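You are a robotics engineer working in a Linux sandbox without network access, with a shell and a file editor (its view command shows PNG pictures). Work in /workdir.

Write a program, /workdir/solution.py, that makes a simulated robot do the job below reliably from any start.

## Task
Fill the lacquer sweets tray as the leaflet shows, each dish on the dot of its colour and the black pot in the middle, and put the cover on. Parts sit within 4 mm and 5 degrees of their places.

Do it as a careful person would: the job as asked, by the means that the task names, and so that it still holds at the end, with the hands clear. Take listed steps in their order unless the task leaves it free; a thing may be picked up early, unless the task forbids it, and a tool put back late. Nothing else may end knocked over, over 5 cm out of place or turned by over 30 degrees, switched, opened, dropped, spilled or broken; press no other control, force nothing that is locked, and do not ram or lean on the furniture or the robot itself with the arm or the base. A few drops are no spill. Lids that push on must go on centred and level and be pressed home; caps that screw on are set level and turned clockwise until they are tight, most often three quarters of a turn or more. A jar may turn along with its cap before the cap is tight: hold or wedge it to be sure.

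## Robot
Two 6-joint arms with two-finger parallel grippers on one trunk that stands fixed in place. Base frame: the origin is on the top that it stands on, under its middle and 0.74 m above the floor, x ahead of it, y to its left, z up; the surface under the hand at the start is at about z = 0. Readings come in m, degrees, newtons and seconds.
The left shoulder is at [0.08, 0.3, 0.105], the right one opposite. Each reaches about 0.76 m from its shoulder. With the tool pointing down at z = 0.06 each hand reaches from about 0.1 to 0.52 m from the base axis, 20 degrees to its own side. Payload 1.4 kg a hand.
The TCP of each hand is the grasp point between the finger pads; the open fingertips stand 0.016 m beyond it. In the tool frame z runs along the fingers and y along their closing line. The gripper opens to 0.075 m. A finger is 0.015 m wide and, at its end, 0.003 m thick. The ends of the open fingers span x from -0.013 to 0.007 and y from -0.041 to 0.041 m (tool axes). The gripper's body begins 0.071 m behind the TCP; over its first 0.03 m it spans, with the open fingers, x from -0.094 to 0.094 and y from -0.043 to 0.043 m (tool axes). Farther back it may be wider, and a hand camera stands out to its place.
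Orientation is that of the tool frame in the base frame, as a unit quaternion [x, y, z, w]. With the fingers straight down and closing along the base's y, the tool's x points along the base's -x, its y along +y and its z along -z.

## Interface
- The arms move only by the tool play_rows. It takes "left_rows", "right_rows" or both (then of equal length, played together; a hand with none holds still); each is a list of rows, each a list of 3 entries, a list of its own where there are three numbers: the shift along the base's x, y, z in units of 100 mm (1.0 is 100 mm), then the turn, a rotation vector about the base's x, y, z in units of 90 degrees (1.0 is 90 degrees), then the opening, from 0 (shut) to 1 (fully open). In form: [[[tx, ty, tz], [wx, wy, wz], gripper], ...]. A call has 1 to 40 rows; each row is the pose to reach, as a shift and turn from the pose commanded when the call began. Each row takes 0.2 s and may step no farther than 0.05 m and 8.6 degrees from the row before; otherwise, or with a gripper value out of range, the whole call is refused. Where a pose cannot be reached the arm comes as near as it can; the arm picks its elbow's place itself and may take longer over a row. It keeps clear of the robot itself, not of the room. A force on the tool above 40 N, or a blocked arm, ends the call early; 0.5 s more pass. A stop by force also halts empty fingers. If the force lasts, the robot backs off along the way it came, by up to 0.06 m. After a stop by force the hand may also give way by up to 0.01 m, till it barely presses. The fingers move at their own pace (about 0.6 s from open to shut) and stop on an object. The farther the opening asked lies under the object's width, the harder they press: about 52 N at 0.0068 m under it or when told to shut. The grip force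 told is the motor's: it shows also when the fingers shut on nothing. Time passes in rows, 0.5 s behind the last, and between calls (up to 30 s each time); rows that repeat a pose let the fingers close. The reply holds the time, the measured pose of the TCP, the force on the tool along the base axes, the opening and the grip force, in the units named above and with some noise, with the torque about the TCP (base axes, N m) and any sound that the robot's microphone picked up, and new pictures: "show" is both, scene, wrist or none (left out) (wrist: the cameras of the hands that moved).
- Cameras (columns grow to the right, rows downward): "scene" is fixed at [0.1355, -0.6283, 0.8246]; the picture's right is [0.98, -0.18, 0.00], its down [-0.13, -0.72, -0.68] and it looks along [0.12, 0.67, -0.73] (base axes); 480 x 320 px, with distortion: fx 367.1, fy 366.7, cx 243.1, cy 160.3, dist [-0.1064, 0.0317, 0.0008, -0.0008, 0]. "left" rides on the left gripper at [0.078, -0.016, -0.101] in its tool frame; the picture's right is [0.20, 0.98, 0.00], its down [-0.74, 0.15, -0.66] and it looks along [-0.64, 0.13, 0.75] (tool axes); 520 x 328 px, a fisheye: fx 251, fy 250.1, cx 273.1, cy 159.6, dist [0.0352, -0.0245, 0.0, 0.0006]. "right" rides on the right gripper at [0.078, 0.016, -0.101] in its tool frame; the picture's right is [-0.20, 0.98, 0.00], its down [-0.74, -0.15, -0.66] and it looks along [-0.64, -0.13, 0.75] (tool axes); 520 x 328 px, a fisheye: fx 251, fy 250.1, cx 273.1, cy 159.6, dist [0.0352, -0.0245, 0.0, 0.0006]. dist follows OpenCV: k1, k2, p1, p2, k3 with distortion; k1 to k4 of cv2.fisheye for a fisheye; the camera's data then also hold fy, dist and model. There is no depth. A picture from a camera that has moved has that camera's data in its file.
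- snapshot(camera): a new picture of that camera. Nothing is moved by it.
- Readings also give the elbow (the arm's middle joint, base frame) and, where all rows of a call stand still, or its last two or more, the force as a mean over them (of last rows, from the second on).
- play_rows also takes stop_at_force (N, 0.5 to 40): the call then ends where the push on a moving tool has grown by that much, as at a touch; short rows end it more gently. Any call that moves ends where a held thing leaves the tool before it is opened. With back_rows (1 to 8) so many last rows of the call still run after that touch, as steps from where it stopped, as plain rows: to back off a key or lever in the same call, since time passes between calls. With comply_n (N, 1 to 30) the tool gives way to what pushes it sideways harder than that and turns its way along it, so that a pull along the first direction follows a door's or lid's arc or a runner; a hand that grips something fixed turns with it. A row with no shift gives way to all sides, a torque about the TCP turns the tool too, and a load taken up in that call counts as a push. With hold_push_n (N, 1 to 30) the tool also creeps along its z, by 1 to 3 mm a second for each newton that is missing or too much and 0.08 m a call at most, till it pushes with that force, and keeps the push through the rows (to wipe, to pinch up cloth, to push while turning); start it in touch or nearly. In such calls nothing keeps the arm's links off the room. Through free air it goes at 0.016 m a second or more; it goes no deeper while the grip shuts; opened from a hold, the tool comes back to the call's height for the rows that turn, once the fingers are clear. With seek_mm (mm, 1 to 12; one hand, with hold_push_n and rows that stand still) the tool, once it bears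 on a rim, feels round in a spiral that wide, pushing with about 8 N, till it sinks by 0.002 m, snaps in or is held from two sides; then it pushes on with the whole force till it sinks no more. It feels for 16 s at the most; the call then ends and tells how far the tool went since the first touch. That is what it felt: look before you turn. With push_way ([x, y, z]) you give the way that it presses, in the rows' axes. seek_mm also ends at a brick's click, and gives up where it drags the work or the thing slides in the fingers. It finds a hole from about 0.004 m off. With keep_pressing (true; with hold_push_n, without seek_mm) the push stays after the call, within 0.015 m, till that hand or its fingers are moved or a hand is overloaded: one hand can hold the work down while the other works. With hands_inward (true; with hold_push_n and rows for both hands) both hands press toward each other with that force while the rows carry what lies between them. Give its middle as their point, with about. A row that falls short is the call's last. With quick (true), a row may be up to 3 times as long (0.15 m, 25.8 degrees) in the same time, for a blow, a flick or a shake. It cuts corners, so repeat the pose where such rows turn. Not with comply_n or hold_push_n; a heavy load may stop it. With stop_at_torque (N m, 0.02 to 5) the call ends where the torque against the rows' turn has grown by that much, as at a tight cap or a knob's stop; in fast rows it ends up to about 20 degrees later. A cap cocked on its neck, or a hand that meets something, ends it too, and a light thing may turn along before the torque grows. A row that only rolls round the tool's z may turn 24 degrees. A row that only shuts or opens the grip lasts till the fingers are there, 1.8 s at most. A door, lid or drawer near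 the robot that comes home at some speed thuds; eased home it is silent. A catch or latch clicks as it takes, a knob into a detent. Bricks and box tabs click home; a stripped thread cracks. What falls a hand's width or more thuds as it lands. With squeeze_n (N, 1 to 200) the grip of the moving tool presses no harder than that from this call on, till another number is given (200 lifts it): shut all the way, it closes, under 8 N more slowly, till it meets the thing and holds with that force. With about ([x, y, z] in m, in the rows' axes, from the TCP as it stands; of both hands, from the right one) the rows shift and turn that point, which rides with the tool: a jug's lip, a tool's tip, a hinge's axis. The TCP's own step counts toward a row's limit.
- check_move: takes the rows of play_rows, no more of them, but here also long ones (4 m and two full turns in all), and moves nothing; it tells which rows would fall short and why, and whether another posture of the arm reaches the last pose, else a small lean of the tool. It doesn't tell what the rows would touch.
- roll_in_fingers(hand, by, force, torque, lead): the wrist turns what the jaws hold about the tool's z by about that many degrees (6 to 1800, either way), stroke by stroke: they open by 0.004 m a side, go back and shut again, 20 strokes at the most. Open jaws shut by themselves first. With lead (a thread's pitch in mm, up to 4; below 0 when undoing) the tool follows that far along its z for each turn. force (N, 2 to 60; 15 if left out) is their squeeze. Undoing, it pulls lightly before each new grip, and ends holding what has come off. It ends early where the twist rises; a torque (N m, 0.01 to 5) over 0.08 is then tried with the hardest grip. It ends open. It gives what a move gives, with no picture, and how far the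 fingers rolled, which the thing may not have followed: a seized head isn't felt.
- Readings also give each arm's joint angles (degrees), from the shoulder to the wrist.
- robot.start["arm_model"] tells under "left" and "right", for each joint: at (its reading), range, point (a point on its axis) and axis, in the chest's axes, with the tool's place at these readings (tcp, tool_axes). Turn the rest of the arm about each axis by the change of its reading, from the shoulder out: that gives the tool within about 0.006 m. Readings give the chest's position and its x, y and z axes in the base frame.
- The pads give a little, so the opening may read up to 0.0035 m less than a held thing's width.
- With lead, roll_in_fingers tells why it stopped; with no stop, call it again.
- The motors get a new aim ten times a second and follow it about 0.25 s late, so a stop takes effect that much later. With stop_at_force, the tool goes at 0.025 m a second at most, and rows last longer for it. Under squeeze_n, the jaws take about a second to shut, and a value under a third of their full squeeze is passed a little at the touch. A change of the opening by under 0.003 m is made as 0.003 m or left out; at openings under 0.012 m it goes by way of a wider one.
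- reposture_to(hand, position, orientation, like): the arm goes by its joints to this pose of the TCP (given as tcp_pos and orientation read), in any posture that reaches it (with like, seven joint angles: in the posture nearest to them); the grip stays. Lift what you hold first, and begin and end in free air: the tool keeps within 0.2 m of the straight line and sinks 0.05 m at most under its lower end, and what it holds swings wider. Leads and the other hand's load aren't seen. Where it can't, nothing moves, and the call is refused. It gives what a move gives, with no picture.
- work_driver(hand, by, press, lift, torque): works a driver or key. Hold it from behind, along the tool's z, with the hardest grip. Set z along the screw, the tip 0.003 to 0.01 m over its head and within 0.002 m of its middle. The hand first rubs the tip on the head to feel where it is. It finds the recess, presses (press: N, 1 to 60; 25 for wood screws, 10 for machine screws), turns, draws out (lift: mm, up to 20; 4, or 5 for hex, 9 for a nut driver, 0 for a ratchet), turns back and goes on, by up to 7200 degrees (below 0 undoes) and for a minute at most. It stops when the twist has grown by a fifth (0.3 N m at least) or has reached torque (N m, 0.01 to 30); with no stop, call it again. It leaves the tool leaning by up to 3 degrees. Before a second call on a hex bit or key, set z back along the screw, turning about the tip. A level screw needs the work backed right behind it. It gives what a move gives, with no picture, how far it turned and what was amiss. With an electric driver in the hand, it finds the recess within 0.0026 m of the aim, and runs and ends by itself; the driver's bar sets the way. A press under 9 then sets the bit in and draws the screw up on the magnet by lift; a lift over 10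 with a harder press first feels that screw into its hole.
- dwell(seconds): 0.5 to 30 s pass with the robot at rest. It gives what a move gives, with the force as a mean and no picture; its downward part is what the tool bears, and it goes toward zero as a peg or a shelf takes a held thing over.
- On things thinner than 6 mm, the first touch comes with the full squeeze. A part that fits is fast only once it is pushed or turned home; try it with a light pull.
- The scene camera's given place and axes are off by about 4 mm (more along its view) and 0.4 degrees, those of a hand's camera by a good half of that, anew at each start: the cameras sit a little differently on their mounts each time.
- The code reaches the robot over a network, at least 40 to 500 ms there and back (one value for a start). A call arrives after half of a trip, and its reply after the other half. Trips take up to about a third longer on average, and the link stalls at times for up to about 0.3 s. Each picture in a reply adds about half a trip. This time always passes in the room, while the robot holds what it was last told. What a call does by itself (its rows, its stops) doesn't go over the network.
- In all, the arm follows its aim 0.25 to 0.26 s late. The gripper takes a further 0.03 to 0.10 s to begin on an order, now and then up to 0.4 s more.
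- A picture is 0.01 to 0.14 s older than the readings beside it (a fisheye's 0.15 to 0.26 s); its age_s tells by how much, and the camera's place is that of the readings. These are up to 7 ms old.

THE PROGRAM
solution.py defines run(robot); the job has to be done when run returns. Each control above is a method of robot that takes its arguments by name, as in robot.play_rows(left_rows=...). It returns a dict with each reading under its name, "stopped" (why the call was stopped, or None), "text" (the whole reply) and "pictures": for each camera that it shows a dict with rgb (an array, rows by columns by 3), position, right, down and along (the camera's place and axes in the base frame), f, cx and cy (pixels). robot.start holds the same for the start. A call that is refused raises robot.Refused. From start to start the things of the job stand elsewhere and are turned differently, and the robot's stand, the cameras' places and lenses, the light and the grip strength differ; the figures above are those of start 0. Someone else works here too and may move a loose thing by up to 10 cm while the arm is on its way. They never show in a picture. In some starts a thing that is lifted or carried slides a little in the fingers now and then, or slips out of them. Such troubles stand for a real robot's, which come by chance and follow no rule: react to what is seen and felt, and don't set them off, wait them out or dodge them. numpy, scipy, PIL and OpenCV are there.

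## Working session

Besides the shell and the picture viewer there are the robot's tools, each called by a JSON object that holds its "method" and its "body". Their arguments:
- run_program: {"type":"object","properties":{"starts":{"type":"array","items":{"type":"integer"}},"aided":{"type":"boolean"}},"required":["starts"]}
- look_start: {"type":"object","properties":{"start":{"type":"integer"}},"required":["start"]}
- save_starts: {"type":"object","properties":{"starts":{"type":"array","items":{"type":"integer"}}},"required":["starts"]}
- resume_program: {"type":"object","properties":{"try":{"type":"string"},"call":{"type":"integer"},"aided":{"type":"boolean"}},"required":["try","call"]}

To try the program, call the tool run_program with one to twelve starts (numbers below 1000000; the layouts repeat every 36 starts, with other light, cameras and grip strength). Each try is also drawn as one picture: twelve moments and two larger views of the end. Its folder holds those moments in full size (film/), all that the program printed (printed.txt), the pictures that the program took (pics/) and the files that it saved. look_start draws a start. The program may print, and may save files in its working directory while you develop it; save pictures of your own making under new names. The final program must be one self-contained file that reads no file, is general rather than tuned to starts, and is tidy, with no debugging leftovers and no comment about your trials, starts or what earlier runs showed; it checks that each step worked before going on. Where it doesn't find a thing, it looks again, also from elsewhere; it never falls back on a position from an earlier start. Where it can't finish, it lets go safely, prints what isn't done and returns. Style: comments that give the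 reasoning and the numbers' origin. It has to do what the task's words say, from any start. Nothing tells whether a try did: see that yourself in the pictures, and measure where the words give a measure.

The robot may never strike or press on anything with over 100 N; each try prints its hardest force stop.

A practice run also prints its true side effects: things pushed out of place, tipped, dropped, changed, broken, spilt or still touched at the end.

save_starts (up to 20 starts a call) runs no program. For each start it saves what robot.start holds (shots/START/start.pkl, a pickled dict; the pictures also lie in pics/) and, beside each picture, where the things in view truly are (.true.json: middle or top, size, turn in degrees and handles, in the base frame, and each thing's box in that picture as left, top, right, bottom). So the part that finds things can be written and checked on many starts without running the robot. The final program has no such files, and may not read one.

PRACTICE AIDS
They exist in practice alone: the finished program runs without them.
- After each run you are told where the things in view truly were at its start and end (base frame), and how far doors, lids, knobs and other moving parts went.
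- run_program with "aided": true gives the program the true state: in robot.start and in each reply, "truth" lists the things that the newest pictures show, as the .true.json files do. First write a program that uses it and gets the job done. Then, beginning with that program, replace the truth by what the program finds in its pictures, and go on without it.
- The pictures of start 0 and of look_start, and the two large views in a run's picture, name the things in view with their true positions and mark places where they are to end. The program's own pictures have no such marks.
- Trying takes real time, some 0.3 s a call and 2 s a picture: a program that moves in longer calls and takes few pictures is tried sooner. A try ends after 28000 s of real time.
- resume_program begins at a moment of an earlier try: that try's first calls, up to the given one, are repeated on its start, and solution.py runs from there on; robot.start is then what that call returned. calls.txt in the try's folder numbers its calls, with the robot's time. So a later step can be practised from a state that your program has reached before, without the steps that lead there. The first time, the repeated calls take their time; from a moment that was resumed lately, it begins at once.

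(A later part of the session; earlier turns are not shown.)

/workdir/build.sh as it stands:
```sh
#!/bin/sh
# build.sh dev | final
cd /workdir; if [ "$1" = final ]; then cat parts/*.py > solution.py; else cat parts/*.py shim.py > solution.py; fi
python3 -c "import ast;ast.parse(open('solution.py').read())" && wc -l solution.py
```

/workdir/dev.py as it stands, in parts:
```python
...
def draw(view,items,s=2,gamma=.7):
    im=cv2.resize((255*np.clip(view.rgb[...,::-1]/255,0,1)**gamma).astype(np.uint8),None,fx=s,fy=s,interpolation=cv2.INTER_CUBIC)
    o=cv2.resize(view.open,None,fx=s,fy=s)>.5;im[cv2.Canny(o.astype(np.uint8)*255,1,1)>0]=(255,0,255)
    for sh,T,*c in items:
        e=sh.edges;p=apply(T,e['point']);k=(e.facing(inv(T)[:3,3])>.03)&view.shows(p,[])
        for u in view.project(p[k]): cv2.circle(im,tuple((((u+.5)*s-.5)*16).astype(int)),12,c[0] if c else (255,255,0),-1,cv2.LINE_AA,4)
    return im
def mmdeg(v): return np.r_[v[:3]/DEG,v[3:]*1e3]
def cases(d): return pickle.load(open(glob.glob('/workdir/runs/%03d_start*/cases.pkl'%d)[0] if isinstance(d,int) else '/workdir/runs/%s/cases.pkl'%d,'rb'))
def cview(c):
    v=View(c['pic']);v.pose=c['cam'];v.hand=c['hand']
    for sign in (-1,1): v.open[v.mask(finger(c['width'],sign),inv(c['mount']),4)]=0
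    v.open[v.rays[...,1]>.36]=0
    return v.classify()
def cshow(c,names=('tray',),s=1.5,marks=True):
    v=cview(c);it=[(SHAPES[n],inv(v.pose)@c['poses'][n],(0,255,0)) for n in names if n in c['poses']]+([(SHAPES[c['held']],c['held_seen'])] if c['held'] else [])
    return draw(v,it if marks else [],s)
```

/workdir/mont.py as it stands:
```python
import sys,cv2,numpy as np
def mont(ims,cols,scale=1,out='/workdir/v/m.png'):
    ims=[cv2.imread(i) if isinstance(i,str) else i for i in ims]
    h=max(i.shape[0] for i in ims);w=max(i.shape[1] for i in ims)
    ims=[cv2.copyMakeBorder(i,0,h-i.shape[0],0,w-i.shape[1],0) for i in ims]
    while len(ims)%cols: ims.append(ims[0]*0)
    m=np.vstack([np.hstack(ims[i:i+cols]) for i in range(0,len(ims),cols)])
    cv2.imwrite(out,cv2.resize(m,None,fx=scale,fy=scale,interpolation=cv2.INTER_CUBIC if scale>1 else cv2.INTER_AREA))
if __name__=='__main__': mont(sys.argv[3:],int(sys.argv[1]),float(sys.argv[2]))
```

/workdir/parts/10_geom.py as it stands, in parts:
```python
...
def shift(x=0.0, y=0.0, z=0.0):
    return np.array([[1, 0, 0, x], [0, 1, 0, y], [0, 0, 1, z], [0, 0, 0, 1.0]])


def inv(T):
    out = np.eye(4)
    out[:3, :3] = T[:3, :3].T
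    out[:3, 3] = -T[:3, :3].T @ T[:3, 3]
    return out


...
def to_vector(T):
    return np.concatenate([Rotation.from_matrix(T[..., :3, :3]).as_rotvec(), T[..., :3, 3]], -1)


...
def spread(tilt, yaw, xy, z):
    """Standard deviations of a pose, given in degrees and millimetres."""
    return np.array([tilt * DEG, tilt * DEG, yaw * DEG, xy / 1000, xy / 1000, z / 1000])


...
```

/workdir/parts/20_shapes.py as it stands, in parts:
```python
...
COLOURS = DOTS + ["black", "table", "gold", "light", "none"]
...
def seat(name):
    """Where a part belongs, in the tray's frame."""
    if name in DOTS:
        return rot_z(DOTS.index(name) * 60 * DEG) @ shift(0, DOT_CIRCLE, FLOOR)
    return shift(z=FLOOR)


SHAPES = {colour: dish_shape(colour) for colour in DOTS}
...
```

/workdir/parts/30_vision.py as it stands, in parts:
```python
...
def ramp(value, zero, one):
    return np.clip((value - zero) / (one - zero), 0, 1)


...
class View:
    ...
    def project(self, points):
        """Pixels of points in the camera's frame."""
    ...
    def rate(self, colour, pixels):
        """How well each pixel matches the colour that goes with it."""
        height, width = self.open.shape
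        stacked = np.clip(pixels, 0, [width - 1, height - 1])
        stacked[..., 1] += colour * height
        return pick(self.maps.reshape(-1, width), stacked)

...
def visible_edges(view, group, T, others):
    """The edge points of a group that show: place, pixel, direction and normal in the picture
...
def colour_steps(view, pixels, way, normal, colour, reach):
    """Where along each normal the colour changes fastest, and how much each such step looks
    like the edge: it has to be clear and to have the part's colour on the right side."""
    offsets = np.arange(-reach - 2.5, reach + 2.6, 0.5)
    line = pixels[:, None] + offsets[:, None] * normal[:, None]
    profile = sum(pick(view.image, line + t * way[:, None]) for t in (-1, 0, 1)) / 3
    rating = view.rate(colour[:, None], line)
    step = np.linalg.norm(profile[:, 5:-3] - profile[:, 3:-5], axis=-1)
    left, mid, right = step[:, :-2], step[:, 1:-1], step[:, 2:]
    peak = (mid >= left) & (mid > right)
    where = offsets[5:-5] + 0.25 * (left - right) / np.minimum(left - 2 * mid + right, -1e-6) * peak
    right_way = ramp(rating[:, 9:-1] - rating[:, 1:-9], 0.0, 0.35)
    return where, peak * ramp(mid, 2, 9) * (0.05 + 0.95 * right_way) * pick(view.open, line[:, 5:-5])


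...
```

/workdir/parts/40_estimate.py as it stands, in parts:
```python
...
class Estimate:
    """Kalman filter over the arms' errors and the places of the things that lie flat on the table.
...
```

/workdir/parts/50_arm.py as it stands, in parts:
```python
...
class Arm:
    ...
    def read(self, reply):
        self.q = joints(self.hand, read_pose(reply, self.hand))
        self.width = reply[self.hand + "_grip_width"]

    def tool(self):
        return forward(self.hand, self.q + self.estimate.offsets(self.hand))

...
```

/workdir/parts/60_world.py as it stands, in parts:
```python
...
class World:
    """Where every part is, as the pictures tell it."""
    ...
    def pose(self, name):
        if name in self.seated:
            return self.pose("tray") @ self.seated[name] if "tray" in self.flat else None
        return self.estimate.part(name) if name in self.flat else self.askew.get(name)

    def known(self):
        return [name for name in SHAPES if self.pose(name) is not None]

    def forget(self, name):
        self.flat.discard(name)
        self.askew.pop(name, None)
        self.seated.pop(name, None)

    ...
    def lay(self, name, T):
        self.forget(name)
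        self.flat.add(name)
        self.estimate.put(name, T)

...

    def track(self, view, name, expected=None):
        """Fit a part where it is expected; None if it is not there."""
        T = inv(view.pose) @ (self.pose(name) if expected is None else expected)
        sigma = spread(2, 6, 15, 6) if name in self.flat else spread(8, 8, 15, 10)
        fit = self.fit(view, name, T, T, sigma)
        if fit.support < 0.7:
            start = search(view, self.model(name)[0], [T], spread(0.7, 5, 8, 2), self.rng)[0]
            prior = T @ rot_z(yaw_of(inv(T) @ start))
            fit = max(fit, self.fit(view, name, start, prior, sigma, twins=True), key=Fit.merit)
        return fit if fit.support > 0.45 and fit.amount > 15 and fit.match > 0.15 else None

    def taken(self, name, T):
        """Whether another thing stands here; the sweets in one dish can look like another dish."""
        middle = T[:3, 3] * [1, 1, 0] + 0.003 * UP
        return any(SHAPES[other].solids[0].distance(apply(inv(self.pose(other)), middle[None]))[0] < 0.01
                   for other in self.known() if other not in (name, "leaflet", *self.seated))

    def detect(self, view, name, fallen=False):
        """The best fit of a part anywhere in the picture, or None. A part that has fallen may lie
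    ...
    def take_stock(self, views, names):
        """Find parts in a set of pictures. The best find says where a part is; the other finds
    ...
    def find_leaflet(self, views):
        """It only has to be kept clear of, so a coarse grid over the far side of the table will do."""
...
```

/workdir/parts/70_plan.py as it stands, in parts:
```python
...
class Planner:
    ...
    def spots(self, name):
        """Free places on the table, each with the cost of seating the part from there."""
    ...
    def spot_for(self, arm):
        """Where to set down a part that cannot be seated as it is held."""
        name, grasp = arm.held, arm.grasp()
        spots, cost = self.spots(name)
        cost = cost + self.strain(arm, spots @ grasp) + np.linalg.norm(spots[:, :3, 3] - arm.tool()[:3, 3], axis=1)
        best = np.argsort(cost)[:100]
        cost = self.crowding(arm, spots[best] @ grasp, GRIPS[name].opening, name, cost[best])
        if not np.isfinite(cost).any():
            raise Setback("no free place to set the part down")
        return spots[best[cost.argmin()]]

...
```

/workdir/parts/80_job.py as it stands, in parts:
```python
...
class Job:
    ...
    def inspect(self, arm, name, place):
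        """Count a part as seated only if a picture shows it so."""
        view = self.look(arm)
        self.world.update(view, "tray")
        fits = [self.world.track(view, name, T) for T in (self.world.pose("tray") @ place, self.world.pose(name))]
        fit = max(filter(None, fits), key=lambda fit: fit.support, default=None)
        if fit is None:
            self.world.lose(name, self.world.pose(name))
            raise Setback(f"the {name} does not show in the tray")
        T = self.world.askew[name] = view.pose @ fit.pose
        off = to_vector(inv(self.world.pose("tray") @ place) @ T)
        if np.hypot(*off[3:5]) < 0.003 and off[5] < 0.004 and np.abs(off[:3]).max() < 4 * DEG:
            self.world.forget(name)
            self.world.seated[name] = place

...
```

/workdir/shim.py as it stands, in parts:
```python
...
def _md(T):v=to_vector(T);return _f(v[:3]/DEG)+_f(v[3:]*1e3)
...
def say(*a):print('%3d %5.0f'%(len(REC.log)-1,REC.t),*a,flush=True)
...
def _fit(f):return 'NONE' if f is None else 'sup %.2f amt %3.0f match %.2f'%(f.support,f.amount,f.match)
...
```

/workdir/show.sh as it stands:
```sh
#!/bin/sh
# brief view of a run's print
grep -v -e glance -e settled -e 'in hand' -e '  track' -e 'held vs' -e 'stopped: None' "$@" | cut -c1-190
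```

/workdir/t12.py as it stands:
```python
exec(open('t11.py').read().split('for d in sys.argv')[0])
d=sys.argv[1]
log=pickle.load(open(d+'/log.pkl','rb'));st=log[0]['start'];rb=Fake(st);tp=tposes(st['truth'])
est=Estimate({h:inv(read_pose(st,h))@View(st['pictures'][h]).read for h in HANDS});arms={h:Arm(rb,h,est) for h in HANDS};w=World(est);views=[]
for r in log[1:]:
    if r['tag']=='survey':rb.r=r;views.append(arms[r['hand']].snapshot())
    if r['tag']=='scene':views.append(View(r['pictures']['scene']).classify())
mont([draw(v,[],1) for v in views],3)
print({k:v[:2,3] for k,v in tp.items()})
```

{"method": "run_program", "body": {"starts": [0], "aided": true}}

```text
start 0: the program ran to its end; ended at 586 s after 347 calls; force stops 0; side effects: none; picture: runs/012_start0/film.png
truly, at the start (base frame, m): lacquer sweets tray middle [0.349, 0.096, 0.012], turned -87.0 degrees; red sweets dish middle [0.184, 0.213, 0.018], turned -88.0 degrees; yellow sweets dish middle [0.142, 0.032, 0.018], turned 138.0 degrees; green sweets dish middle [0.294, 0.319, 0.018], turned -100.0 degrees; orange sweets dish middle [0.44, 0.314, 0.018], turned -154.0 degrees; blue sweets dish middle [0.068, -0.151, 0.018], turned 24.0 degrees; white sweets dish middle [0.183, 0.416, 0.018], turned -77.0 degrees; melon seed pot middle [0.55, 0.141, 0.028], turned -99.0 degrees; lacquer cover middle [0.4, -0.198, 0.045], turned -112.0 degrees; leaflet middle [0.706, 0.05, 0.133], turned -93.0 degrees
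truly, at the end (base frame, m): lacquer sweets tray middle [0.35, 0.096, 0.012], turned -87.0 degrees; red sweets dish middle [0.408, 0.1, 0.026], turned -86.0 degrees; yellow sweets dish middle [0.375, 0.149, 0.026], turned -26.0 degrees; green sweets dish middle [0.294, 0.319, 0.018], turned -100.0 degrees; orange sweets dish middle [0.44, 0.314, 0.018], turned -154.0 degrees; blue sweets dish middle [0.068, -0.151, 0.018], turned 24.0 degrees; white sweets dish middle [0.183, 0.416, 0.018], turned -77.0 degrees; melon seed pot middle [0.55, 0.141, 0.028], turned -99.0 degrees; lacquer cover middle [0.4, -0.198, 0.045], turned -112.0 degrees; leaflet middle [0.706, 0.05, 0.133], turned -93.0 degrees
.4][ -0.3   0.3   0.9]
241   412    glance pot sup 0.82 amt  54 match 0.75 [  1.3   0.3  -0.5][  0.0  -0.4  -1.3]
241   412    held vs seat [  0.1  -0.4  -0.1][  0.8   0.5  45.0] TRUE [ -1.0  -1.1  45.5] yaw 1 tilt 1
245   418    settled [  0.2   0.1  -0.2][  0.5  -1.1   1.5] F [  6.3  -3.5   0.5]
246   418    in hand sup 0.50 amt  59 [  0.0   0.0  -0.0][  0.1   0.0  -0.0]
246   418    track tray sup 0.76 amt 111 match 0.52 [  0.6  -0.3  -0.0][  1.2  -0.9   0.6]
246   418    glance pot sup 0.64 amt  42 match 0.76 [  1.5  -0.3   2.0][ -0.5   0.5  -0.0]
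246   418    held vs seat [ -0.2   0.0   0.4][ -1.8   0.3  19.4] TRUE [ -4.0  -0.9  19.5] yaw 1 tilt 1
250   424    settled [ -0.1   0.0  -0.0][  0.4  -0.6  -0.0] F [  4.4  -2.3   0.2]
251   426    play left {'stop_at_force': 15} stopped: None width 55.7 F [  0.0  -0.8   2.2] [ -0.2  -0.1   0.1][ -0.2  -0.1  -0.7]
252   426    in hand sup 0.47 amt  54 [ -0.0   0.0   0.1][  0.1   0.1  -0.1]
252   426    track tray sup 0.85 amt 122 match 0.52 [  0.4  -0.1   0.2][ -0.1  -0.0  -0.1]
252   426    held vs seat [  0.1  -0.2  -0.3][  0.9   0.9  -0.6] TRUE [ -1.0  -0.1   0.5] yaw 1 tilt 1
255   431    track tray sup 0.63 amt 156 match 0.54 [  0.1   0.1  -0.1][ -1.0   0.1   0.5]
255   431    track red NONE 
255   431    track red NONE 
red: the red does not show in the tray
295   496 survey red MISSING yellow[381.2 146.3] green[298.3 316.4] orange[446.2 313.1] blue[ 72.5 -157.4] white[186.7 415.7] pot[560.2 138.5] cover[404.1 -203.5] tray[355.6  94.1] leaflet[620.0  60.0]
red: the red is nowhere to be seen
336   564 survey red MISSING yellow[381.2 146.3] green[298.3 316.4] orange[446.2 313.1] blue[ 72.5 -157.4] white[186.7 415.7] pot[560.2 138.5] cover[404.1 -203.5] tray[355.6  94.1] leaflet[620.0  60.0]
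red: the red is nowhere to be seen
Traceback (most recent call last):
  File "solution.py", line 1602, in run
    try:JOB=Job(REC);JOB.do()
                     ~~~~~~^^
  File "solution.py", line 1527, in do
    if not self.bring(name):
           ~~~~~~~~~~^^^^^^
  File "solution.py", line 1510, in bring
    self.locate(name)
    ~~~~~~~~~~~^^^^^^
  File "solution.py", line 1381, in locate
    self.survey()
    ~~~~~~~~~~~^^
  File "solution.py", line 1561, in g
    if before:before(s,*a,**k)
              ~~~~~~^^^^^^^^^^
  File "solution.py", line 1597, in _lim
    if s.surveys>=3:raise Abort('too many surveys')
                    ^^^^^^^^^^^^^^^^^^^^^^^^^^^^^^^
<run_path>.Abort: too many surveys

cpu 71 real 774
```

```bash
cd /workdir && ./show.sh runs/012_start0/printed.txt | head -40; python3 cases.py runs/012_start0:260; grep -A3 'inspect' runs/012_start0/printed.txt | head -0; grep 'track red' runs/012_start0/printed.txt | head -20
```

```text
 32    51 survey red[189.1 209.6] yellow[147.1  28.7] green[298.1 316.8] orange[445.4 314.2] blue[ 72.1 -154.9] white[186.3 415.2] pot[563.5 140.1] cover[404.6 -202.7] tray[355.7  93.2] leaf
 32    51 == pick yellow left tilt 0 lean 0 at [147.1  28.7   0.0] q [-68.6  13.7 109.5  56.7  -0.0 -26.6]
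 41    98 == set down yellow
 45   108    play left {'stop_at_force': 15} stopped: stopped in row 4 (left hand): the force on the tool changed by as much as was asked; the commanded pose now lies on the row's line, as f
 48   112 == pick yellow left tilt 0 lean 0 at [140.3  76.0   0.0] q [-60.7  -6.2 130.9  55.3  -0.0 -100.7]
 58   133 == insert yellow
 72   153 ** inspect yellow seated TRUE [ -0.9   0.8   0.5] yaw 0 tilt 0
 72   153 == pick red left tilt 0 lean 0 at [188.9 209.4   0.0] q [-45.1 -16.3 138.8  57.5   0.0  42.8]
 83   172 == insert red
102   199 ** inspect red NOT SEATED TRUE [ -1.0  -0.1   0.5] yaw 1 tilt 0
102   199 == pick red left tilt 5 lean 0 at [414.1 104.5  19.0] q [-33.6  34.7  74.5  69.0   0.4  52.2]
111   214 == insert red
128   236 ** inspect red NOT SEATED TRUE [ -1.0  -0.1   0.5] yaw 1 tilt 0
128   236 == pick red left tilt 5 lean 0 at [414.5 104.7  17.7] q [-33.4  34.5  75.0  68.4   0.9  52.5]
138   252 == insert red
157   277 ** inspect red NOT SEATED TRUE [ -1.0  -0.1   0.5] yaw 0 tilt 0
157   277 == pick red left tilt 5 lean 0 at [413.0 111.7  20.3] q [-34.6  41.6  64.3  78.5  -3.5  48.9]
167   294 == set down red
175   308 == pick red left tilt 0 lean 0 at [518.3 450.8   0.0] q [ 13.4  51.4  50.6  78.0   0.0  93.4]
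186   325 == insert red
205   353 ** inspect red NOT SEATED TRUE [ -1.0  -0.1   0.5] yaw 1 tilt 0
205   353 == pick red left tilt 5 lean 0 at [411.9 111.3  21.0] q [-34.8  41.8  63.8  79.0  -3.5  48.5]
215   369 == set down red
223   384 == pick red left tilt 0 lean 0 at [514.9 449.6   0.0] q [ 13.4  50.2  52.9  77.0   0.0  93.2]
236   403 == insert red
red: the red does not show in the tray
295   496 survey red MISSING yellow[381.2 146.3] green[298.3 316.4] orange[446.2 313.1] blue[ 72.5 -157.4] white[186.7 415.7] pot[560.2 138.5] cover[404.1 -203.5] tray[355.6  94.1] leaflet[6
red: the red is nowhere to be seen
336   564 survey red MISSING yellow[381.2 146.3] green[298.3 316.4] orange[446.2 313.1] blue[ 72.5 -157.4] white[186.7 415.7] pot[560.2 138.5] cover[404.1 -203.5] tray[355.6  94.1] leaflet[6
red: the red is nowhere to be seen
Traceback (most recent call last):
  File "solution.py", line 1602, in run
    try:JOB=Job(REC);JOB.do()
                     ~~~~~~^^
  File "solution.py", line 1527, in do
    if not self.bring(name):
           ~~~~~~~~~~^^^^^^
  File "solution.py", line 1510, in bring
    self.locate(name)
    ~~~~~~~~~~~^^^^^^
runs/012_start0 79 259 260
 74   158    track red sup 0.83 amt 129 match 0.87 [ -0.1  -0.3  -0.3][  0.9   0.6  -0.2]
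 76   161    track red sup 0.77 amt 125 match 0.92 [  0.7  -0.1   0.2][  0.7   0.8   1.0]
102   199    track red sup 0.45 amt  68 match 0.44 [ -1.7  10.4   2.7][-13.9   0.1  13.3]
102   199    track red sup 0.46 amt  68 match 0.53 [  0.9   4.0   0.5][ -9.0   0.5  10.9]
104   202    track red sup 0.47 amt  71 match 0.47 [ -1.0   0.9   0.4][ -4.1   0.6   5.1]
106   205    track red sup 0.47 amt  70 match 0.49 [  0.6  -1.4  -0.4][  4.0  -0.2  -5.7]
128   236    track red sup 0.47 amt  70 match 0.52 [  1.1   3.1   0.4][ -7.8   2.0  10.2]
128   236    track red sup 0.45 amt  68 match 0.45 [ -1.4  10.1   2.5][-14.7  -1.6  12.4]
130   239    track red sup 0.47 amt  72 match 0.38 [ -0.2  10.8   2.6][-10.2  -0.2   6.9]
132   242    track red sup 0.46 amt  69 match 0.49 [  0.1  -9.7  -2.1][ 11.5  -1.2  -3.4]
157   277    track red sup 0.46 amt  69 match 0.43 [ -1.2  10.4   2.5][-14.2   0.5  12.8]
157   277    track red NONE 
159   280    track red sup 0.51 amt  77 match 0.49 [  4.3  -5.9  -1.7][  5.8   1.8   2.2]
161   283    track red sup 0.46 amt  63 match 0.49 [ -5.0  -2.3  -1.6][  2.7  -2.9  -5.7]
175   308    track red sup 0.76 amt 124 match 0.91 [  0.6   0.2   0.2][ -1.2   3.8   0.6]
177   311    track red sup 0.79 amt 124 match 0.90 [  0.7   0.3   0.3][ -1.3   0.5   0.2]
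179   314    track red sup 0.78 amt 127 match 0.92 [  0.6   0.2   0.2][ -1.4  -0.4  -0.1]
205   353    track red NONE 
205   353    track red sup 0.45 amt  68 match 0.43 [ -1.5  10.9   2.7][-14.6  -1.8  13.1]
207   356    track red sup 0.50 amt  74 match 0.50 [  4.5  -5.8  -1.8][  5.5   2.5   1.4]
```

```bash
cd /workdir && cat > t16.py <<'E'
exec(open('dev.py').read());C=cases(12);ims=[]
for i in (102,):
    c=C[i];v=cview(c);S=inv(v.pose)@c['poses']['tray']@seat('red');oth=[(SHAPES[n],inv(v.pose)@T) for n,T in c['poses'].items() if n!='red']
    for T in (S,inv(v.pose)@c['poses']['red']):
        pts,px,way,nor,col,w=visible_edges(v,[(SHAPES['red'],np.eye(4),1)],T,oth);where,st=colour_steps(v,px,way,nor,col,2.5);ag=(st*(np.abs(where)<1.2)).max(1)
        s=5;im=draw(v,[],s)
        for p,a in zip(px,ag):cv2.circle(im,tuple(((p+.5)*s).astype(int)),2,(0,int(255*a),int(255*(1-a))) if a>.3 else (255,0,0),-1)
        u=(v.project(S[:3,3])*s).astype(int);ims.append(im[u[1]-260:u[1]+380,u[0]-380:u[0]+380]);print((ag*w).sum()/w.sum())
mont(ims,2)
E
python3 t16.py
```

```text
0.35599695014255417
0.451037847244965
```

View /workdir/v/m.png

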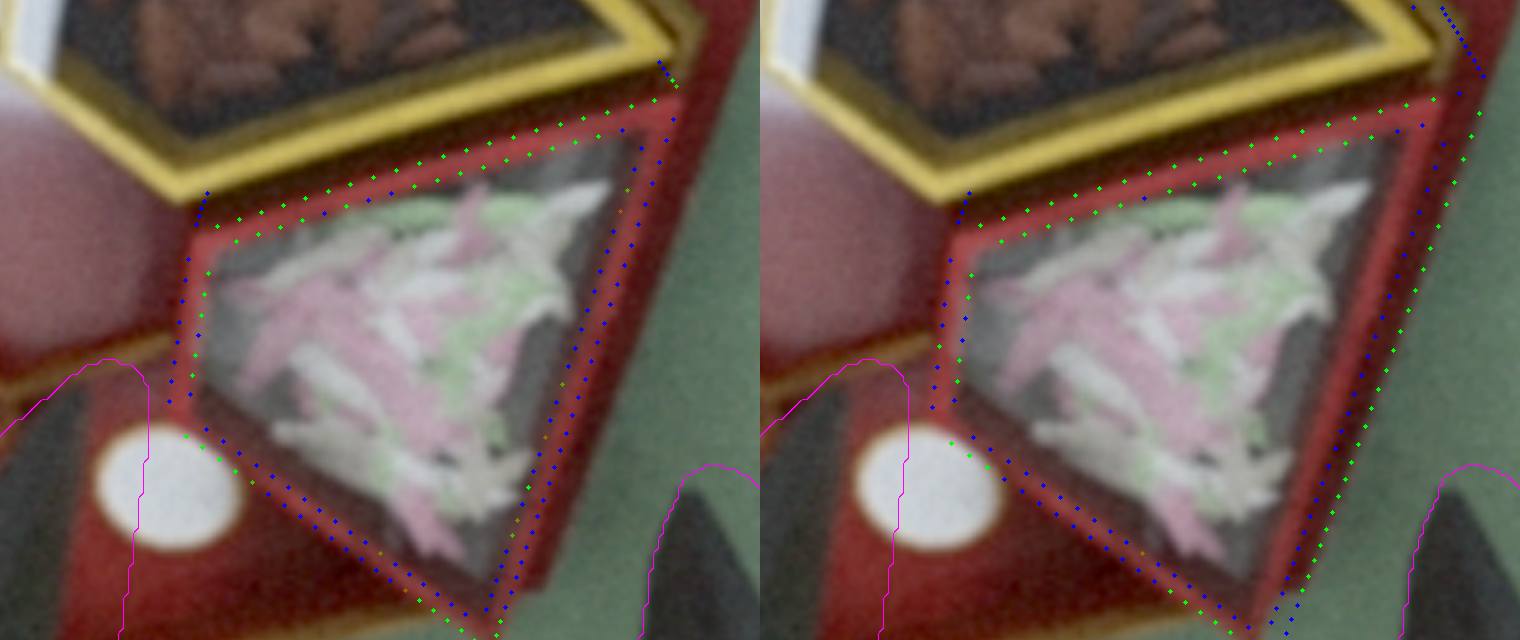

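```bash
cd /workdir && python3 - <<'E'
p='parts/30_vision.py';s=open(p).read()
s=s.replace('''    like the edge: it has to be clear and to have the part's colour on the right side."""''','''    like the edge: it has to be clear and to have the part's colour on the right side, with
    another colour or a darker shade of it on the other."""''')
s=s.replace('''    rating = view.rate(colour[:, None], line)
''','''    rating, light = view.rate(colour[:, None], line), view.rate(COLOURS.index("light"), line)
''')
s=s.replace('''    right_way = ramp(rating[:, 9:-1] - rating[:, 1:-9], 0.0, 0.35)
''','''    inside, outside = np.s_[:, 9:-1], np.s_[:, 1:-9]
    right_way = np.maximum(ramp(rating[inside] - rating[outside], 0.0, 0.35),
                           ramp(rating[inside], 0.2, 0.8) * ramp(light[inside] - light[outside], 0.05, 0.25))
''')
open(p,'w').write(s)
p='parts/60_world.py';s=open(p).read()
s=s.replace('''    def taken(self''','''    def in_seat(self, view, name, place):
        """Fit a part that should lie in this place of the tray. Most of it is hidden there, so
        a pose off the floor is believed only if it explains clearly more."""
        T = inv(view.pose) @ self.pose("tray") @ place
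        flat = self.fit(view, name, T, T, spread(0.7, 3, 3, 0.8))
        free = max(filter(None, [flat, self.track(view, name)]), key=lambda fit: fit.support)
        best = free if free.support > 1.15 * flat.support + 0.02 else flat
        return best if best.support > 0.4 else None

    def taken(self''')
s=s.replace('''    def track(self, view, name, expected=None):''','''    def track(self, view, name):''').replace("(self.pose(name) if expected is None else expected)","self.pose(name)")
open(p,'w').write(s)
p='parts/80_job.py';s=open(p).read()
s=s.replace('''        fits = [self.world.track(view, name, T) for T in (self.world.pose("tray") @ place, self.world.pose(name))]
        fit = max(filter(None, fits), key=lambda fit: fit.support, default=None)
''','''        fit = self.world.in_seat(view, name, place)
''')
open(p,'w').write(s)
p='parts/70_plan.py';s=open(p).read()
s=s.replace("+ np.linalg.norm(spots[:, :3, 3] - arm.tool()[:3, 3], axis=1)","+ 3 * np.linalg.norm(spots[:, :3, 3] - arm.tool()[:3, 3], axis=1)")
open(p,'w').write(s)
s=open('shim.py').read()
s=s.replace("GL=[]","GL=[]\n_wrap(World,'in_seat',after=lambda s,r,v,n,p:say('   in seat',n,_fit(r),'' if r is None else _md(inv(s.pose('tray')@p)@v.pose@r.pose)))")
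open('shim.py','w').write(s)
E
cat >> dev.py <<'E'
def cworld(c):
    est=Estimate({});w=World(est)
    for n,T in c['poses'].items():
        if n in c['seated']:w.seated[n]=c['seated'][n]
        elif n in c['flat']:w.lay(n,T)
        else:w.askew[n]=T
    return w
def fs(f):return 'NONE' if f is None else 'sup %.2f amt %3.0f m %.2f'%(f.support,f.amount,f.match)
E
cat > t17.py <<'E'
exec(open('dev.py').read());C=cases(12)
for i,n in ((72,'yellow'),(102,'red'),(128,'red'),(157,'red'),(205,'red'),(255,'red')):
    c=C[i];v=cview(c);w=cworld(c);w.forget(n);S=w.pose('tray')@seat(n);w.askew[n]=S@shift(.002,.001,.002)
    for f in (w.in_seat(v,n,seat(n)),w.track(v,n)):print(i,fs(f),f and mmdeg(to_vector(inv(S)@v.pose@f.pose)))
E
python3 t17.py; python3 t11.py runs/008_start25
```

```text
72 sup 0.94 amt 152 m 0.51 [ 0.06  0.03  0.23 -0.68  0.93  0.68]
72 sup 0.94 amt 151 m 0.52 [ 0.39  0.34  0.35 -1.02  1.03  1.08]
102 sup 0.89 amt 130 m 0.38 [ 0.12  0.13  0.34 -0.05  0.65  0.20]
102 sup 0.89 amt 130 m 0.38 [ 1.26  0.89  0.64 -0.58  1.16  0.56]
128 sup 0.89 amt 129 m 0.40 [ 0.10  0.16  0.15 -0.25  0.78  0.25]
128 sup 0.88 amt 130 m 0.41 [ 1.17  0.94  0.43 -0.93  1.23  0.78]
157 sup 0.90 amt 131 m 0.39 [ 0.08  0.15 -0.07 -0.37  0.84  0.24]
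157 sup 0.88 amt 131 m 0.40 [ 1.19  0.96  0.19 -1.05  1.31  0.75]
205 sup 0.91 amt 132 m 0.38 [ 0.06  0.13  0.30 -0.09  0.59  0.08]
205 sup 0.90 amt 131 m 0.39 [ 0.76  0.65  0.48 -0.46  0.90  0.31]
255 sup 0.90 amt 132 m 0.36 [ 0.08  0.19  0.27 -0.12  0.72  0.22]
255 sup 0.90 amt 131 m 0.36 [ 1.06  1.04  0.53 -0.75  1.12  0.69]
runs/008_start25 25.0s [ 0.83 -0.62  0.33  4.51 -1.35 -2.58] [ 0.32 -0.25  1.15  1.36  1.28 -1.01]
  tray    [  0.94 -12.53   2.57] 0:0.28X 1:0.55 4:0.68 5:0.53 6:0.43
  red     [ 1.42 -0.64 16.46] 0:0.45
  yellow  [ 1.05  7.84  9.31] 4:0.79 5:0.87 6:0.91 8:0.40
  green   [  1.26 -13.81  10.80] 0:0.38 1:0.36 2:0.34 5:0.26
  orange  [  0.91   7.05 -16.59] 0:0.62 1:0.55 2:0.38 4:0.45 5:0.36
  blue    [  0.85   3.06  11.43] 6:0.83 7:0.51 8:0.36
  white   [  0.61  15.76  17.84] 1:0.80 2:0.85 3:0.89 8:0.33X
  pot     None
  cover   [ -0.22  -3.84 -15.89] 4:0.30
  leaflet [  1.00   1.88 -11.48]
```

```bash
cd /workdir && ./build.sh dev; cat > t18.py <<'E'
exec(open('t12.py').read().split('mont(')[0])
w.take_stock(views,['tray','cover']);w.find_leaflet(views)
of=w.fit
def fit(v,n,*a,**k):
    f=of(v,n,*a,**k);print(views.index(v),fs(f),(v.pose@f.pose)[:3,3]*1e3);return f
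w.fit=fit
for v in views:w.detect(v,'pot')
print(tp['pot'][:3,3],tp['leaflet'][:3,3])
mont([draw(views[i],[(SHAPES['pot'],inv(views[i].pose)@tp['pot'])],1.4) for i in (2,8)],2)
E
python3 t18.py runs/008_start25
```

```text
1622 solution.py
1 sup 0.43 amt   4 m 0.28 [ 294.92  600.84    3.44]
1 sup 0.00 amt   0 m 0.47 [ 452.70   56.90    0.52]
2 sup 0.84 amt  27 m 0.67 [448.87  70.28  -3.85]
5 sup 0.58 amt  10 m 0.51 [557.31 650.03  -0.19]
7 sup 0.22 amt   3 m 0.30 [ 762.60 -730.11    8.45]
8 sup 0.52 amt  17 m 0.38 [653.66 179.09  -3.15]
8 sup 0.44 amt  32 m 0.25 [  48.85 -348.80    0.57]
8 sup 0.62 amt  42 m 0.38 [ 21.22  98.00   7.54]
[ 0.46  0.06  0.00] [ 0.74 -0.02  0.00]
```

{"method": "run_program", "body": {"starts": [0,3], "aided": true}}

```text
start 0: the program ran to its end; ended at 403 s after 225 calls; force stops 0; side effects: none; picture: runs/013_start0/film.png
truly, at the start (base frame, m): lacquer sweets tray middle [0.349, 0.096, 0.012], turned -87.0 degrees; red sweets dish middle [0.184, 0.213, 0.018], turned -88.0 degrees; yellow sweets dish middle [0.142, 0.032, 0.018], turned 138.0 degrees; green sweets dish middle [0.294, 0.319, 0.018], turned -100.0 degrees; orange sweets dish middle [0.44, 0.314, 0.018], turned -154.0 degrees; blue sweets dish middle [0.068, -0.151, 0.018], turned 24.0 degrees; white sweets dish middle [0.183, 0.416, 0.018], turned -77.0 degrees; melon seed pot middle [0.55, 0.141, 0.028], turned -99.0 degrees; lacquer cover middle [0.4, -0.198, 0.045], turned -112.0 degrees; leaflet middle [0.706, 0.05, 0.133], turned -93.0 degrees
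truly, at the end (base frame, m): lacquer sweets tray middle [0.349, 0.096, 0.012], turned -87.0 degrees; red sweets dish middle [0.407, 0.1, 0.026], turned -86.0 degrees; yellow sweets dish middle [0.375, 0.148, 0.026], turned -26.0 degrees; green sweets dish middle [0.316, 0.144, 0.026], turned 34.0 degrees; orange sweets dish middle [0.292, 0.093, 0.026], turned 93.0 degrees; blue sweets dish middle [0.068, -0.151, 0.018], turned 24.0 degrees; white sweets dish middle [0.381, 0.047, 0.026], turned -147.0 degrees; melon seed pot middle [0.55, 0.141, 0.028], turned -99.0 degrees; lacquer cover middle [0.4, -0.198, 0.045], turned -112.0 degrees; leaflet middle [0.706, 0.05, 0.133], turned -93.0 degrees
  held vs seat [ -0.3  -0.0   0.1][  0.0  -0.6  19.6] TRUE [  0.1  -1.1  20.5] yaw 0 tilt 1
176   324    settled [ -0.1   0.1   0.1][  0.5  -0.1  -0.5] F [  1.8  -0.2   1.0]
177   326    play left {'stop_at_force': 15} stopped: None width 55.7 F [  1.5  -0.3   3.3] [ -0.1   0.1  -0.0][ -0.1  -0.7  -1.6]
178   326    in hand sup 0.88 amt  87 [ -0.1   0.0   0.0][ -0.0   0.1  -0.0]
178   326    track tray sup 0.61 amt 103 match 0.45 [  0.2  -0.4   0.1][  0.5  -0.2  -0.0]
178   326    held vs seat [ -0.3  -0.0  -0.0][ -0.4   0.3  -0.4] TRUE [ -0.2   0.3   0.5] yaw 0 tilt 1
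181   331    track tray sup 0.66 amt 151 match 0.51 [  0.0  -0.9   0.0][  0.1   0.3   0.4]
181   331    track white sup 0.95 amt 145 match 0.47 [  0.2   0.3  -0.4][  0.7  -0.2   0.1]
181   331    in seat white sup 0.95 amt 145 match 0.47 [  0.0   0.1  -0.5][  0.6   0.6  -0.1]
181   331 ** inspect white seated TRUE [ -0.2   0.3   0.5] yaw 0 tilt 0
181   331 == pick blue left tilt 5 lean 0 at [ 74.4 -158.4   0.0] q [-91.2  47.4  57.0  73.5   4.5  64.3]
183   338    track blue sup 0.75 amt  82 match 0.78 [ -1.9   1.1   0.5][ -1.9  -2.0   3.9]
188   344    track blue sup 0.81 amt  78 match 0.82 [ -0.6   0.3   0.3][ -2.8   0.1  -0.2]
194   359    play left {'stop_at_force': 15} stopped: None width 74.6 F [  0.2  -3.0   0.8] [ -2.5  -2.3 -16.0][ 26.1  -4.3 -20.7]
197   363    settled [ -1.7  -0.9 -16.0][ 30.6  -6.7 -23.9] F [  0.2   4.4  -1.6]
blue: the fingers did not get to the grip
197   363 == pick blue right tilt 5 lean 0 at [ 74.3 -158.4   0.0] q [ 76.0 -24.8 143.2  58.5   3.9  51.3]
200   368    track blue NONE 
blue: the blue is no longer there
blue: no clear way
blue: no clear way
blue: no clear way
blue: no clear way
blue: no clear way
blue: no clear way
blue: no clear way
blue: no clear way
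blue: no clear way
blue: no clear way
blue: no clear way
blue: no clear way
Traceback (most recent call last):
  File "solution.py", line 1614, in run
    try:JOB=Job(REC);JOB.do()
                     ~~~~~~^^
  File "solution.py", line 1541, in do
    self.park(arm)
    ~~~~~~~~~^^^^^
  File "solution.py", line 1331, in park
    self.follow(arm, self.lookout(arm, *LOOKOUTS[-1]))
    ~~~~~~~~~~~^^^^^^^^^^^^^^^^^^^^^^^^^^^^^^^^^^^^^^^
  File "solution.py", line 1325, in follow
    stopped = arm.play(self.planner.way(arm, goal))
                       ~~~~~~~~~~~~~~~~^^^^^^^^^^^
  File "solution.py", line 1290, in way
    raise Setback("no clear way")
<run_path>.Setback: no clear way

cpu 56 real 559

start 3: the program ran to its end; ended at 855 s after 439 calls; force stops 0; side effects: none; picture: runs/013_start3/film.png
truly, at the start (base frame, m): lacquer sweets tray middle [0.355, -0.016, 0.012], turned -91.0 degrees; red sweets dish middle [0.334, 0.205, 0.018], turned 89.0 degrees; yellow sweets dish middle [0.165, -0.032, 0.018], turned -78.0 degrees; green sweets dish middle [0.51, 0.214, 0.018], turned 82.0 degrees; orange sweets dish middle [0.42, 0.34, 0.018], turned 48.0 degrees; blue sweets dish middle [0.153, -0.162, 0.018], turned -47.0 degrees; white sweets dish middle [0.252, 0.382, 0.018], turned -107.0 degrees; melon seed pot middle [0.519, -0.094, 0.028], turned 104.0 degrees; lacquer cover middle [0.432, -0.307, 0.045], turned -80.0 degrees; leaflet middle [0.714, 0.061, 0.133], turned -97.0 degrees
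truly, at the end (base frame, m): lacquer sweets tray middle [0.355, -0.016, 0.012], turned -91.0 degrees; red sweets dish middle [0.412, -0.018, 0.026], turned -91.0 degrees; yellow sweets dish middle [0.385, 0.033, 0.026], turned -30.0 degrees; green sweets dish middle [0.326, 0.036, 0.026], turned 29.0 degrees; orange sweets dish middle [0.296, -0.014, 0.026], turned 89.0 degrees; blue sweets dish middle [0.325, -0.065, 0.026], turned 150.0 degrees; white sweets dish middle [0.383, -0.067, 0.026], turned -151.0 degrees; melon seed pot middle [0.354, -0.016, 0.036], turned 90.0 degrees; lacquer cover middle [0.354, -0.008, 0.062], turned -89.0 degrees; leaflet middle [0.714, 0.061, 0.133], turned -97.0 degrees
5.2  -1.8]
406   779    track cover sup 0.92 amt 103 match 0.55 [  4.9   2.0   0.8][-14.1   7.4  15.6]
408   781    track cover sup 0.94 amt 108 match 0.59 [  0.3  -0.1  -0.5][  0.6  -0.7   0.3]
410   786    play right {'stop_at_force': 15} stopped: None width 44.7 F [  0.5   0.4   1.1] [  0.4   0.3   0.3][  0.2  -0.0  -0.2]
410   786    settled [  0.4   0.3   0.3][  0.2  -0.0  -0.2] F [  0.5   0.4   1.1]
411   789    play right {'squeeze_n': 30} stopped: None width 25.5 F [ -0.3   0.0  -1.4] 
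413   791    in hand sup 0.87 amt 100 [ -0.1  -0.3  -0.2][  0.2   0.8  -0.0]
413   791 == insert cover
415   795    in hand sup 0.83 amt  96 [  0.0  -0.1  -0.0][ -0.1  -0.1   0.0]
415   795    track tray NONE 
cover: the tray is no longer there
417   801    in hand sup 0.73 amt  83 [ -0.1   0.5  -1.2][ -0.2  -0.0   5.7]
417   801 == insert cover
419   807    in hand sup 0.84 amt  98 [  0.5  -0.1  -0.2][ -0.3  -0.1   3.1]
419   807    track tray NONE 
cover: the tray is no longer there
421   814    in hand sup 0.69 amt  80 [ -0.1   0.0  -0.0][  0.1   0.0  -0.0]
421   814 == insert cover
423   820    in hand sup 0.86 amt 100 [  0.0  -0.0  -0.0][ -0.0  -0.0   0.0]
423   820    track tray NONE 
cover: the tray is no longer there
425   825    in hand sup 0.71 amt  84 [ -0.1   0.3  -0.6][ -0.5  -0.0   7.1]
425   825 == insert cover
427   831    in hand sup 0.73 amt  86 [  0.1   1.6   0.1][  0.6  -0.1   0.4]
427   831    track tray NONE 
cover: the tray is no longer there
428   835    play right {} stopped: stopped in row 3 (right hand): the held thing left the tool; the commanded pose is now the measured one width 4.6 F [  0.4  -1.0  -0.7] [ -8.2  -1.0  95.5][-60.8   3.5 -37.7]
cover: stopped in row 3 (right hand): the held thing left the tool; the commanded pose is now the measured one
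Traceback (most recent call last):
  File "solution.py", line 1614, in run
    try:JOB=Job(REC);JOB.do()
                     ~~~~~~^^
  File "solution.py", line 1538, in do
    if not self.bring(name):
           ~~~~~~~~~~^^^^^^
  File "solution.py", line 1518, in bring
    self.locate("tray")
    ~~~~~~~~~~~^^^^^^^^
  File "solution.py", line 1393, in locate
    self.survey()
    ~~~~~~~~~~~^^
  File "solution.py", line 1572, in g
    if before:before(s,*a,**k)
              ~~~~~~^^^^^^^^^^
  File "solution.py", line 1609, in _lim
    if s.surveys>=3:raise Abort('too many surveys')
                    ^^^^^^^^^^^^^^^^^^^^^^^^^^^^^^^
<run_path>.Abort: too many surveys

cpu 117 real 1279
```

```bash
cd /workdir && ./show.sh runs/013_start3/printed.txt | head -48; sed -n '/== pick cover/,$p' runs/013_start3/printed.txt | head -24 | cut -c1-150; python3 cases.py runs/013_start3 runs/013_start0
```

```text
 32    50 survey red[324.2 207.5] yellow[155.4 -32.7] green[500.9 219.3] orange[407.2 344.7] blue[143.8 -160.9] white[238.5 385.1] pot[517.2 -88.3] cover[422.4 -306.3] tray[347.4 -14.1] leaf
 32    50 == pick yellow left tilt 5 lean 0 at [155.4 -32.7   0.0] q [-74.3  22.9  96.3  55.8   0.3   3.7]
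 42   100 == insert yellow
 57   121    in seat yellow sup 0.98 amt 160 match 0.65 [  0.0   0.3  -0.0][  0.3   1.0   0.4]
 57   121 ** inspect yellow seated TRUE [ -0.0   0.1   0.5] yaw 0 tilt 0
 57   121 == pick red left tilt 10 lean 0 at [323.9 207.7   0.0] q [-17.0   4.8 118.6  59.4  -9.6 -106.3]
 66   140    play left {} stopped: stopped in row 5 (left hand): the held thing left the tool; the commanded pose is now the measured one width 40.6 F [ -1.4  -0.6  -2.2] [ -0.1   0.1  -0.2]
red: stopped in row 5 (left hand): the held thing left the tool; the commanded pose is now the measured one
 66   140 == insert red
 82   165    in seat red NONE 
red: the red does not show in the tray
 86   172 == pick red left tilt 20 lean 0 at [327.8 208.1   0.0] q [-22.3   8.8 114.2  64.5 -18.6 -112.3]
 97   193 == insert red
114   220    in seat red sup 0.90 amt 132 match 0.49 [ -0.0   0.0   0.4][ -0.7   0.5   0.5]
114   220 ** inspect red seated TRUE [ -0.0  -0.2   0.5] yaw 0 tilt 0
114   220 == pick orange left tilt 0 lean 0 at [409.9 345.2   0.0] q [ 11.4  26.9  91.3  61.8  -0.0 -37.7]
118   229    RELAID orange [ -0.0   0.5  -0.4][-37.4 -71.5  -1.1]
orange: the orange has moved
118   229 == pick orange left tilt 25 lean 0 at [439.8 269.6   0.0] q [ -8.7  18.6 102.7  44.7 -20.9 -54.9]
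128   246 == set down orange
135   258 == pick orange left tilt 0 lean 0 at [441.6 421.2   0.0] q [ 11.9  30.0  86.7  63.3   0.0  91.0]
145   279 == insert orange
162   305    in seat orange sup 0.91 amt 139 match 0.43 [  0.1   0.2   0.2][  0.5   0.2  -0.6]
162   305 ** inspect orange seated TRUE [  1.0  -0.2   0.5] yaw 0 tilt 0
162   305 == pick green left tilt 0 lean 0 at [502.1 218.2   0.0] q [ -5.4  42.5  66.4  71.1  -0.0 -87.8]
172   326 == insert green
188   350    in seat green sup 0.87 amt 126 match 0.46 [  0.0   0.3   0.4][ -0.9   0.1  -0.0]
188   350 ** inspect green seated TRUE [ -1.1  -0.4   0.5] yaw 0 tilt 0
188   350 == pick white left tilt 15 lean 0 at [239.7 385.6   0.0] q [  2.9 -23.8 147.6  51.1 -14.1 110.1]
197   368 == insert white
198   371    play left {} stopped: stopped in row 4 (left hand): the held thing left the tool; the commanded pose is now the measured one width 20.9 F [  2.5   0.7  -0.1] [ 11.6   0.5 -36.0]
white: stopped in row 4 (left hand): the held thing left the tool; the commanded pose is now the measured one
201   378 == pick white left tilt 25 lean 0 at [279.7 389.9   0.0] q [ 20.7 -18.6 140.9  33.1  -4.8 -10.3]
211   395 == insert white
229   423    in seat white sup 0.95 amt 143 match 0.52 [ -0.0  -0.2  -0.3][  0.8   0.8  -0.2]
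229   423 ** inspect white seated TRUE [  1.6   0.4   0.5] yaw 0 tilt 0
229   423 == pick blue right tilt 0 lean 0 at [145.3 -163.8   0.0] q [ 43.5 -24.0 143.6  60.4   0.0  90.4]
239   446 == insert blue
257   476    in seat blue sup 0.75 amt 108 match 0.37 [  0.0   0.3   0.7][ -1.0   0.3  -0.5]
257   476 ** inspect blue seated TRUE [ -0.0   0.1   0.5] yaw 1 tilt 0
257   476 == pick pot right tilt 15 lean 0 at [514.4 -92.7   0.0] q [ 24.8  54.2  39.3  75.1   9.9  40.6]
268   497 == insert pot
285   520    in seat pot sup 0.64 amt  35 match 0.40 [  0.0  -0.1  -0.9][  0.4  -0.5  -0.0]
285   520 ** inspect pot seated TRUE [  0.0   0.0   0.5] yaw -1 tilt 0
285   520 == pick cover right tilt 5 lean 0 at [423.2 -307.2   0.0] q [ -6.9  30.2  75.7  77.8  -3.4  43.3]
295   538 == insert cover
cover: the tray is no longer there
299   549 == insert cover
285   520 == pick cover right tilt 5 lean 0 at [423.2 -307.2   0.0] q [ -6.9  30.2  75.7  77.8  -3.4  43.3]
287   526    track cover sup 0.86 amt 103 match 0.68 [ -0.2   0.1   0.2][ -2.2   0.7  -0.9]
289   528    track cover sup 0.85 amt 100 match 0.67 [ -0.1  -0.2   0.2][ -0.4   0.3  -0.2]
291   532    play right {'stop_at_force': 15} stopped: None width 44.7 F [  4.5  -1.1   0.1] [  0.1   0.2   0.1][ -0.1  -1.4   0.5]
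292   534    settled [ -0.0  -0.0  -0.0][ -0.4  -0.0  -0.7] F [ -5.0   1.3  -1.2]
293   537    play right {'squeeze_n': 30} stopped: None width 25.5 F [  3.9  -0.5   3.6] 
295   538    in hand sup 0.87 amt 101 [  0.1  -0.4  -0.0][  1.0   0.4   0.9]
295   538 == insert cover
297   543    in hand sup 0.83 amt  96 [  0.0  -0.0  -0.0][ -0.0  -0.0  -0.0]
297   543    track tray NONE 
cover: the tray is no longer there
299   549    in hand sup 0.68 amt  78 [ -0.0   0.1  -0.0][  0.1   0.0  -0.1]
299   549 == insert cover
301   555    in hand sup 0.82 amt  94 [  0.0  -0.0   0.0][ -0.0  -0.0   0.0]
301   555    track tray NONE 
cover: the tray is no longer there
303   561    in hand sup 0.68 amt  78 [ -0.0   0.1  -0.0][  0.0   0.0  -0.0]
303   561 == insert cover
305   567    in hand sup 0.85 amt  98 [  0.2   0.1  -1.0][ -0.6   0.0   4.2]
305   567    track tray NONE 
cover: the tray is no longer there
307   573    in hand sup 0.66 amt  76 [ -0.1   0.0  -0.0][  0.1   0.0   0.0]
307   573 == insert cover
309   579    in hand sup 0.87 amt 100 [  0.0  -0.0   0.0][ -0.0  -0.0   0.0]
runs/013_start3 157 437 440
runs/013_start0 72 222 226
```

```bash
cd /workdir && ./show.sh runs/013_start3/printed.txt | sed -n '49,90p' | cut -c1-130; sed -n '/^ 64 /,/^ 70 /p' runs/013_start3/printed.txt | cut -c1-170| head -12; python3 -c "
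exec(open('dev.py').read());C=cases('013_start3');print([i for i in C if 60<i<70 or 195<i<204]);mont([cshow(C[i],('tray','cover'),marks=i in (297,289)) for i in (68,285,289,295,297,305)],2)"
```

```text
cover: the tray is no longer there
303   561 == insert cover
cover: the tray is no longer there
307   573 == insert cover
cover: the tray is no longer there
311   585 == insert cover
cover: the tray is no longer there
315   597 == insert cover
cover: the tray is no longer there
319   609 == insert cover
cover: the tray is no longer there
356   681    play right {} stopped: stopped in row 5 (right hand): the held thing left the tool; the commanded pose is now the mea
cover: stopped in row 5 (right hand): the held thing left the tool; the commanded pose is now the measured one
398   755 survey red[405.9 -15.2] yellow[377.4  35.6] green[319.2  36.2] orange[289.5 -13.8] blue[318.0 -64.6] white[376.2 -65.2] 
404   774 == pick cover right tilt 5 lean 0 at [326.4 -155.9  10.1] q [ 24.3  10.3  99.5  67.5  -5.2  -1.8]
413   791 == insert cover
cover: the tray is no longer there
417   801 == insert cover
cover: the tray is no longer there
421   814 == insert cover
cover: the tray is no longer there
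425   825 == insert cover
cover: the tray is no longer there
428   835    play right {} stopped: stopped in row 3 (right hand): the held thing left the tool; the commanded pose is now the mea
cover: stopped in row 3 (right hand): the held thing left the tool; the commanded pose is now the measured one
Traceback (most recent call last):
  File "solution.py", line 1614, in run
    try:JOB=Job(REC);JOB.do()
                     ~~~~~~^^
  File "solution.py", line 1538, in do
    if not self.bring(name):
           ~~~~~~~~~~^^^^^^
  File "solution.py", line 1518, in bring
    self.locate("tray")
    ~~~~~~~~~~~^^^^^^^^
  File "solution.py", line 1393, in locate
    self.survey()
    ~~~~~~~~~~~^^
  File "solution.py", line 1572, in g
    if before:before(s,*a,**k)
              ~~~~~~^^^^^^^^^^
  File "solution.py", line 1609, in _lim
 64   136    settled [ -0.2   0.0  -0.1][ -0.2   0.7   0.8] F [  1.0  -1.2   1.0]
red: stopped in row 5 (left hand): the held thing left the tool; the commanded pose is now the measured one
 66   140 == insert red
 68   146    in hand sup 0.06 amt   7 [ -0.0  -0.1   0.0][  0.3  -0.2   0.2]
 68   146    track tray sup 0.72 amt 120 match 0.49 [ -0.7  -0.6   0.1][  0.6   0.7   3.3]
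 68   146    glance blue sup 0.73 amt 118 match 0.75 [ -1.6   0.6  -0.6][  0.9  -8.3  -3.0]
 68   146    glance pot sup 0.85 amt  51 match 0.82 [ -0.7   1.3   0.1][  6.5  -3.0  -3.6]
 68   146    held vs seat [  1.4  -1.0   0.1][  1.2   2.7  67.1] TRUE [-220.7 -80.1  -7.5] yaw 179 tilt 0
 72   152    settled [ -0.3  -0.4  -0.0][ -1.1   1.2  -2.1] F [ -3.2   2.8  -0.9]
 73   152    in hand sup 0.09 amt  11 [  0.1   7.4  -0.1][  0.2  -0.3  18.3]
[61, 68, 197, 201, 203]
```

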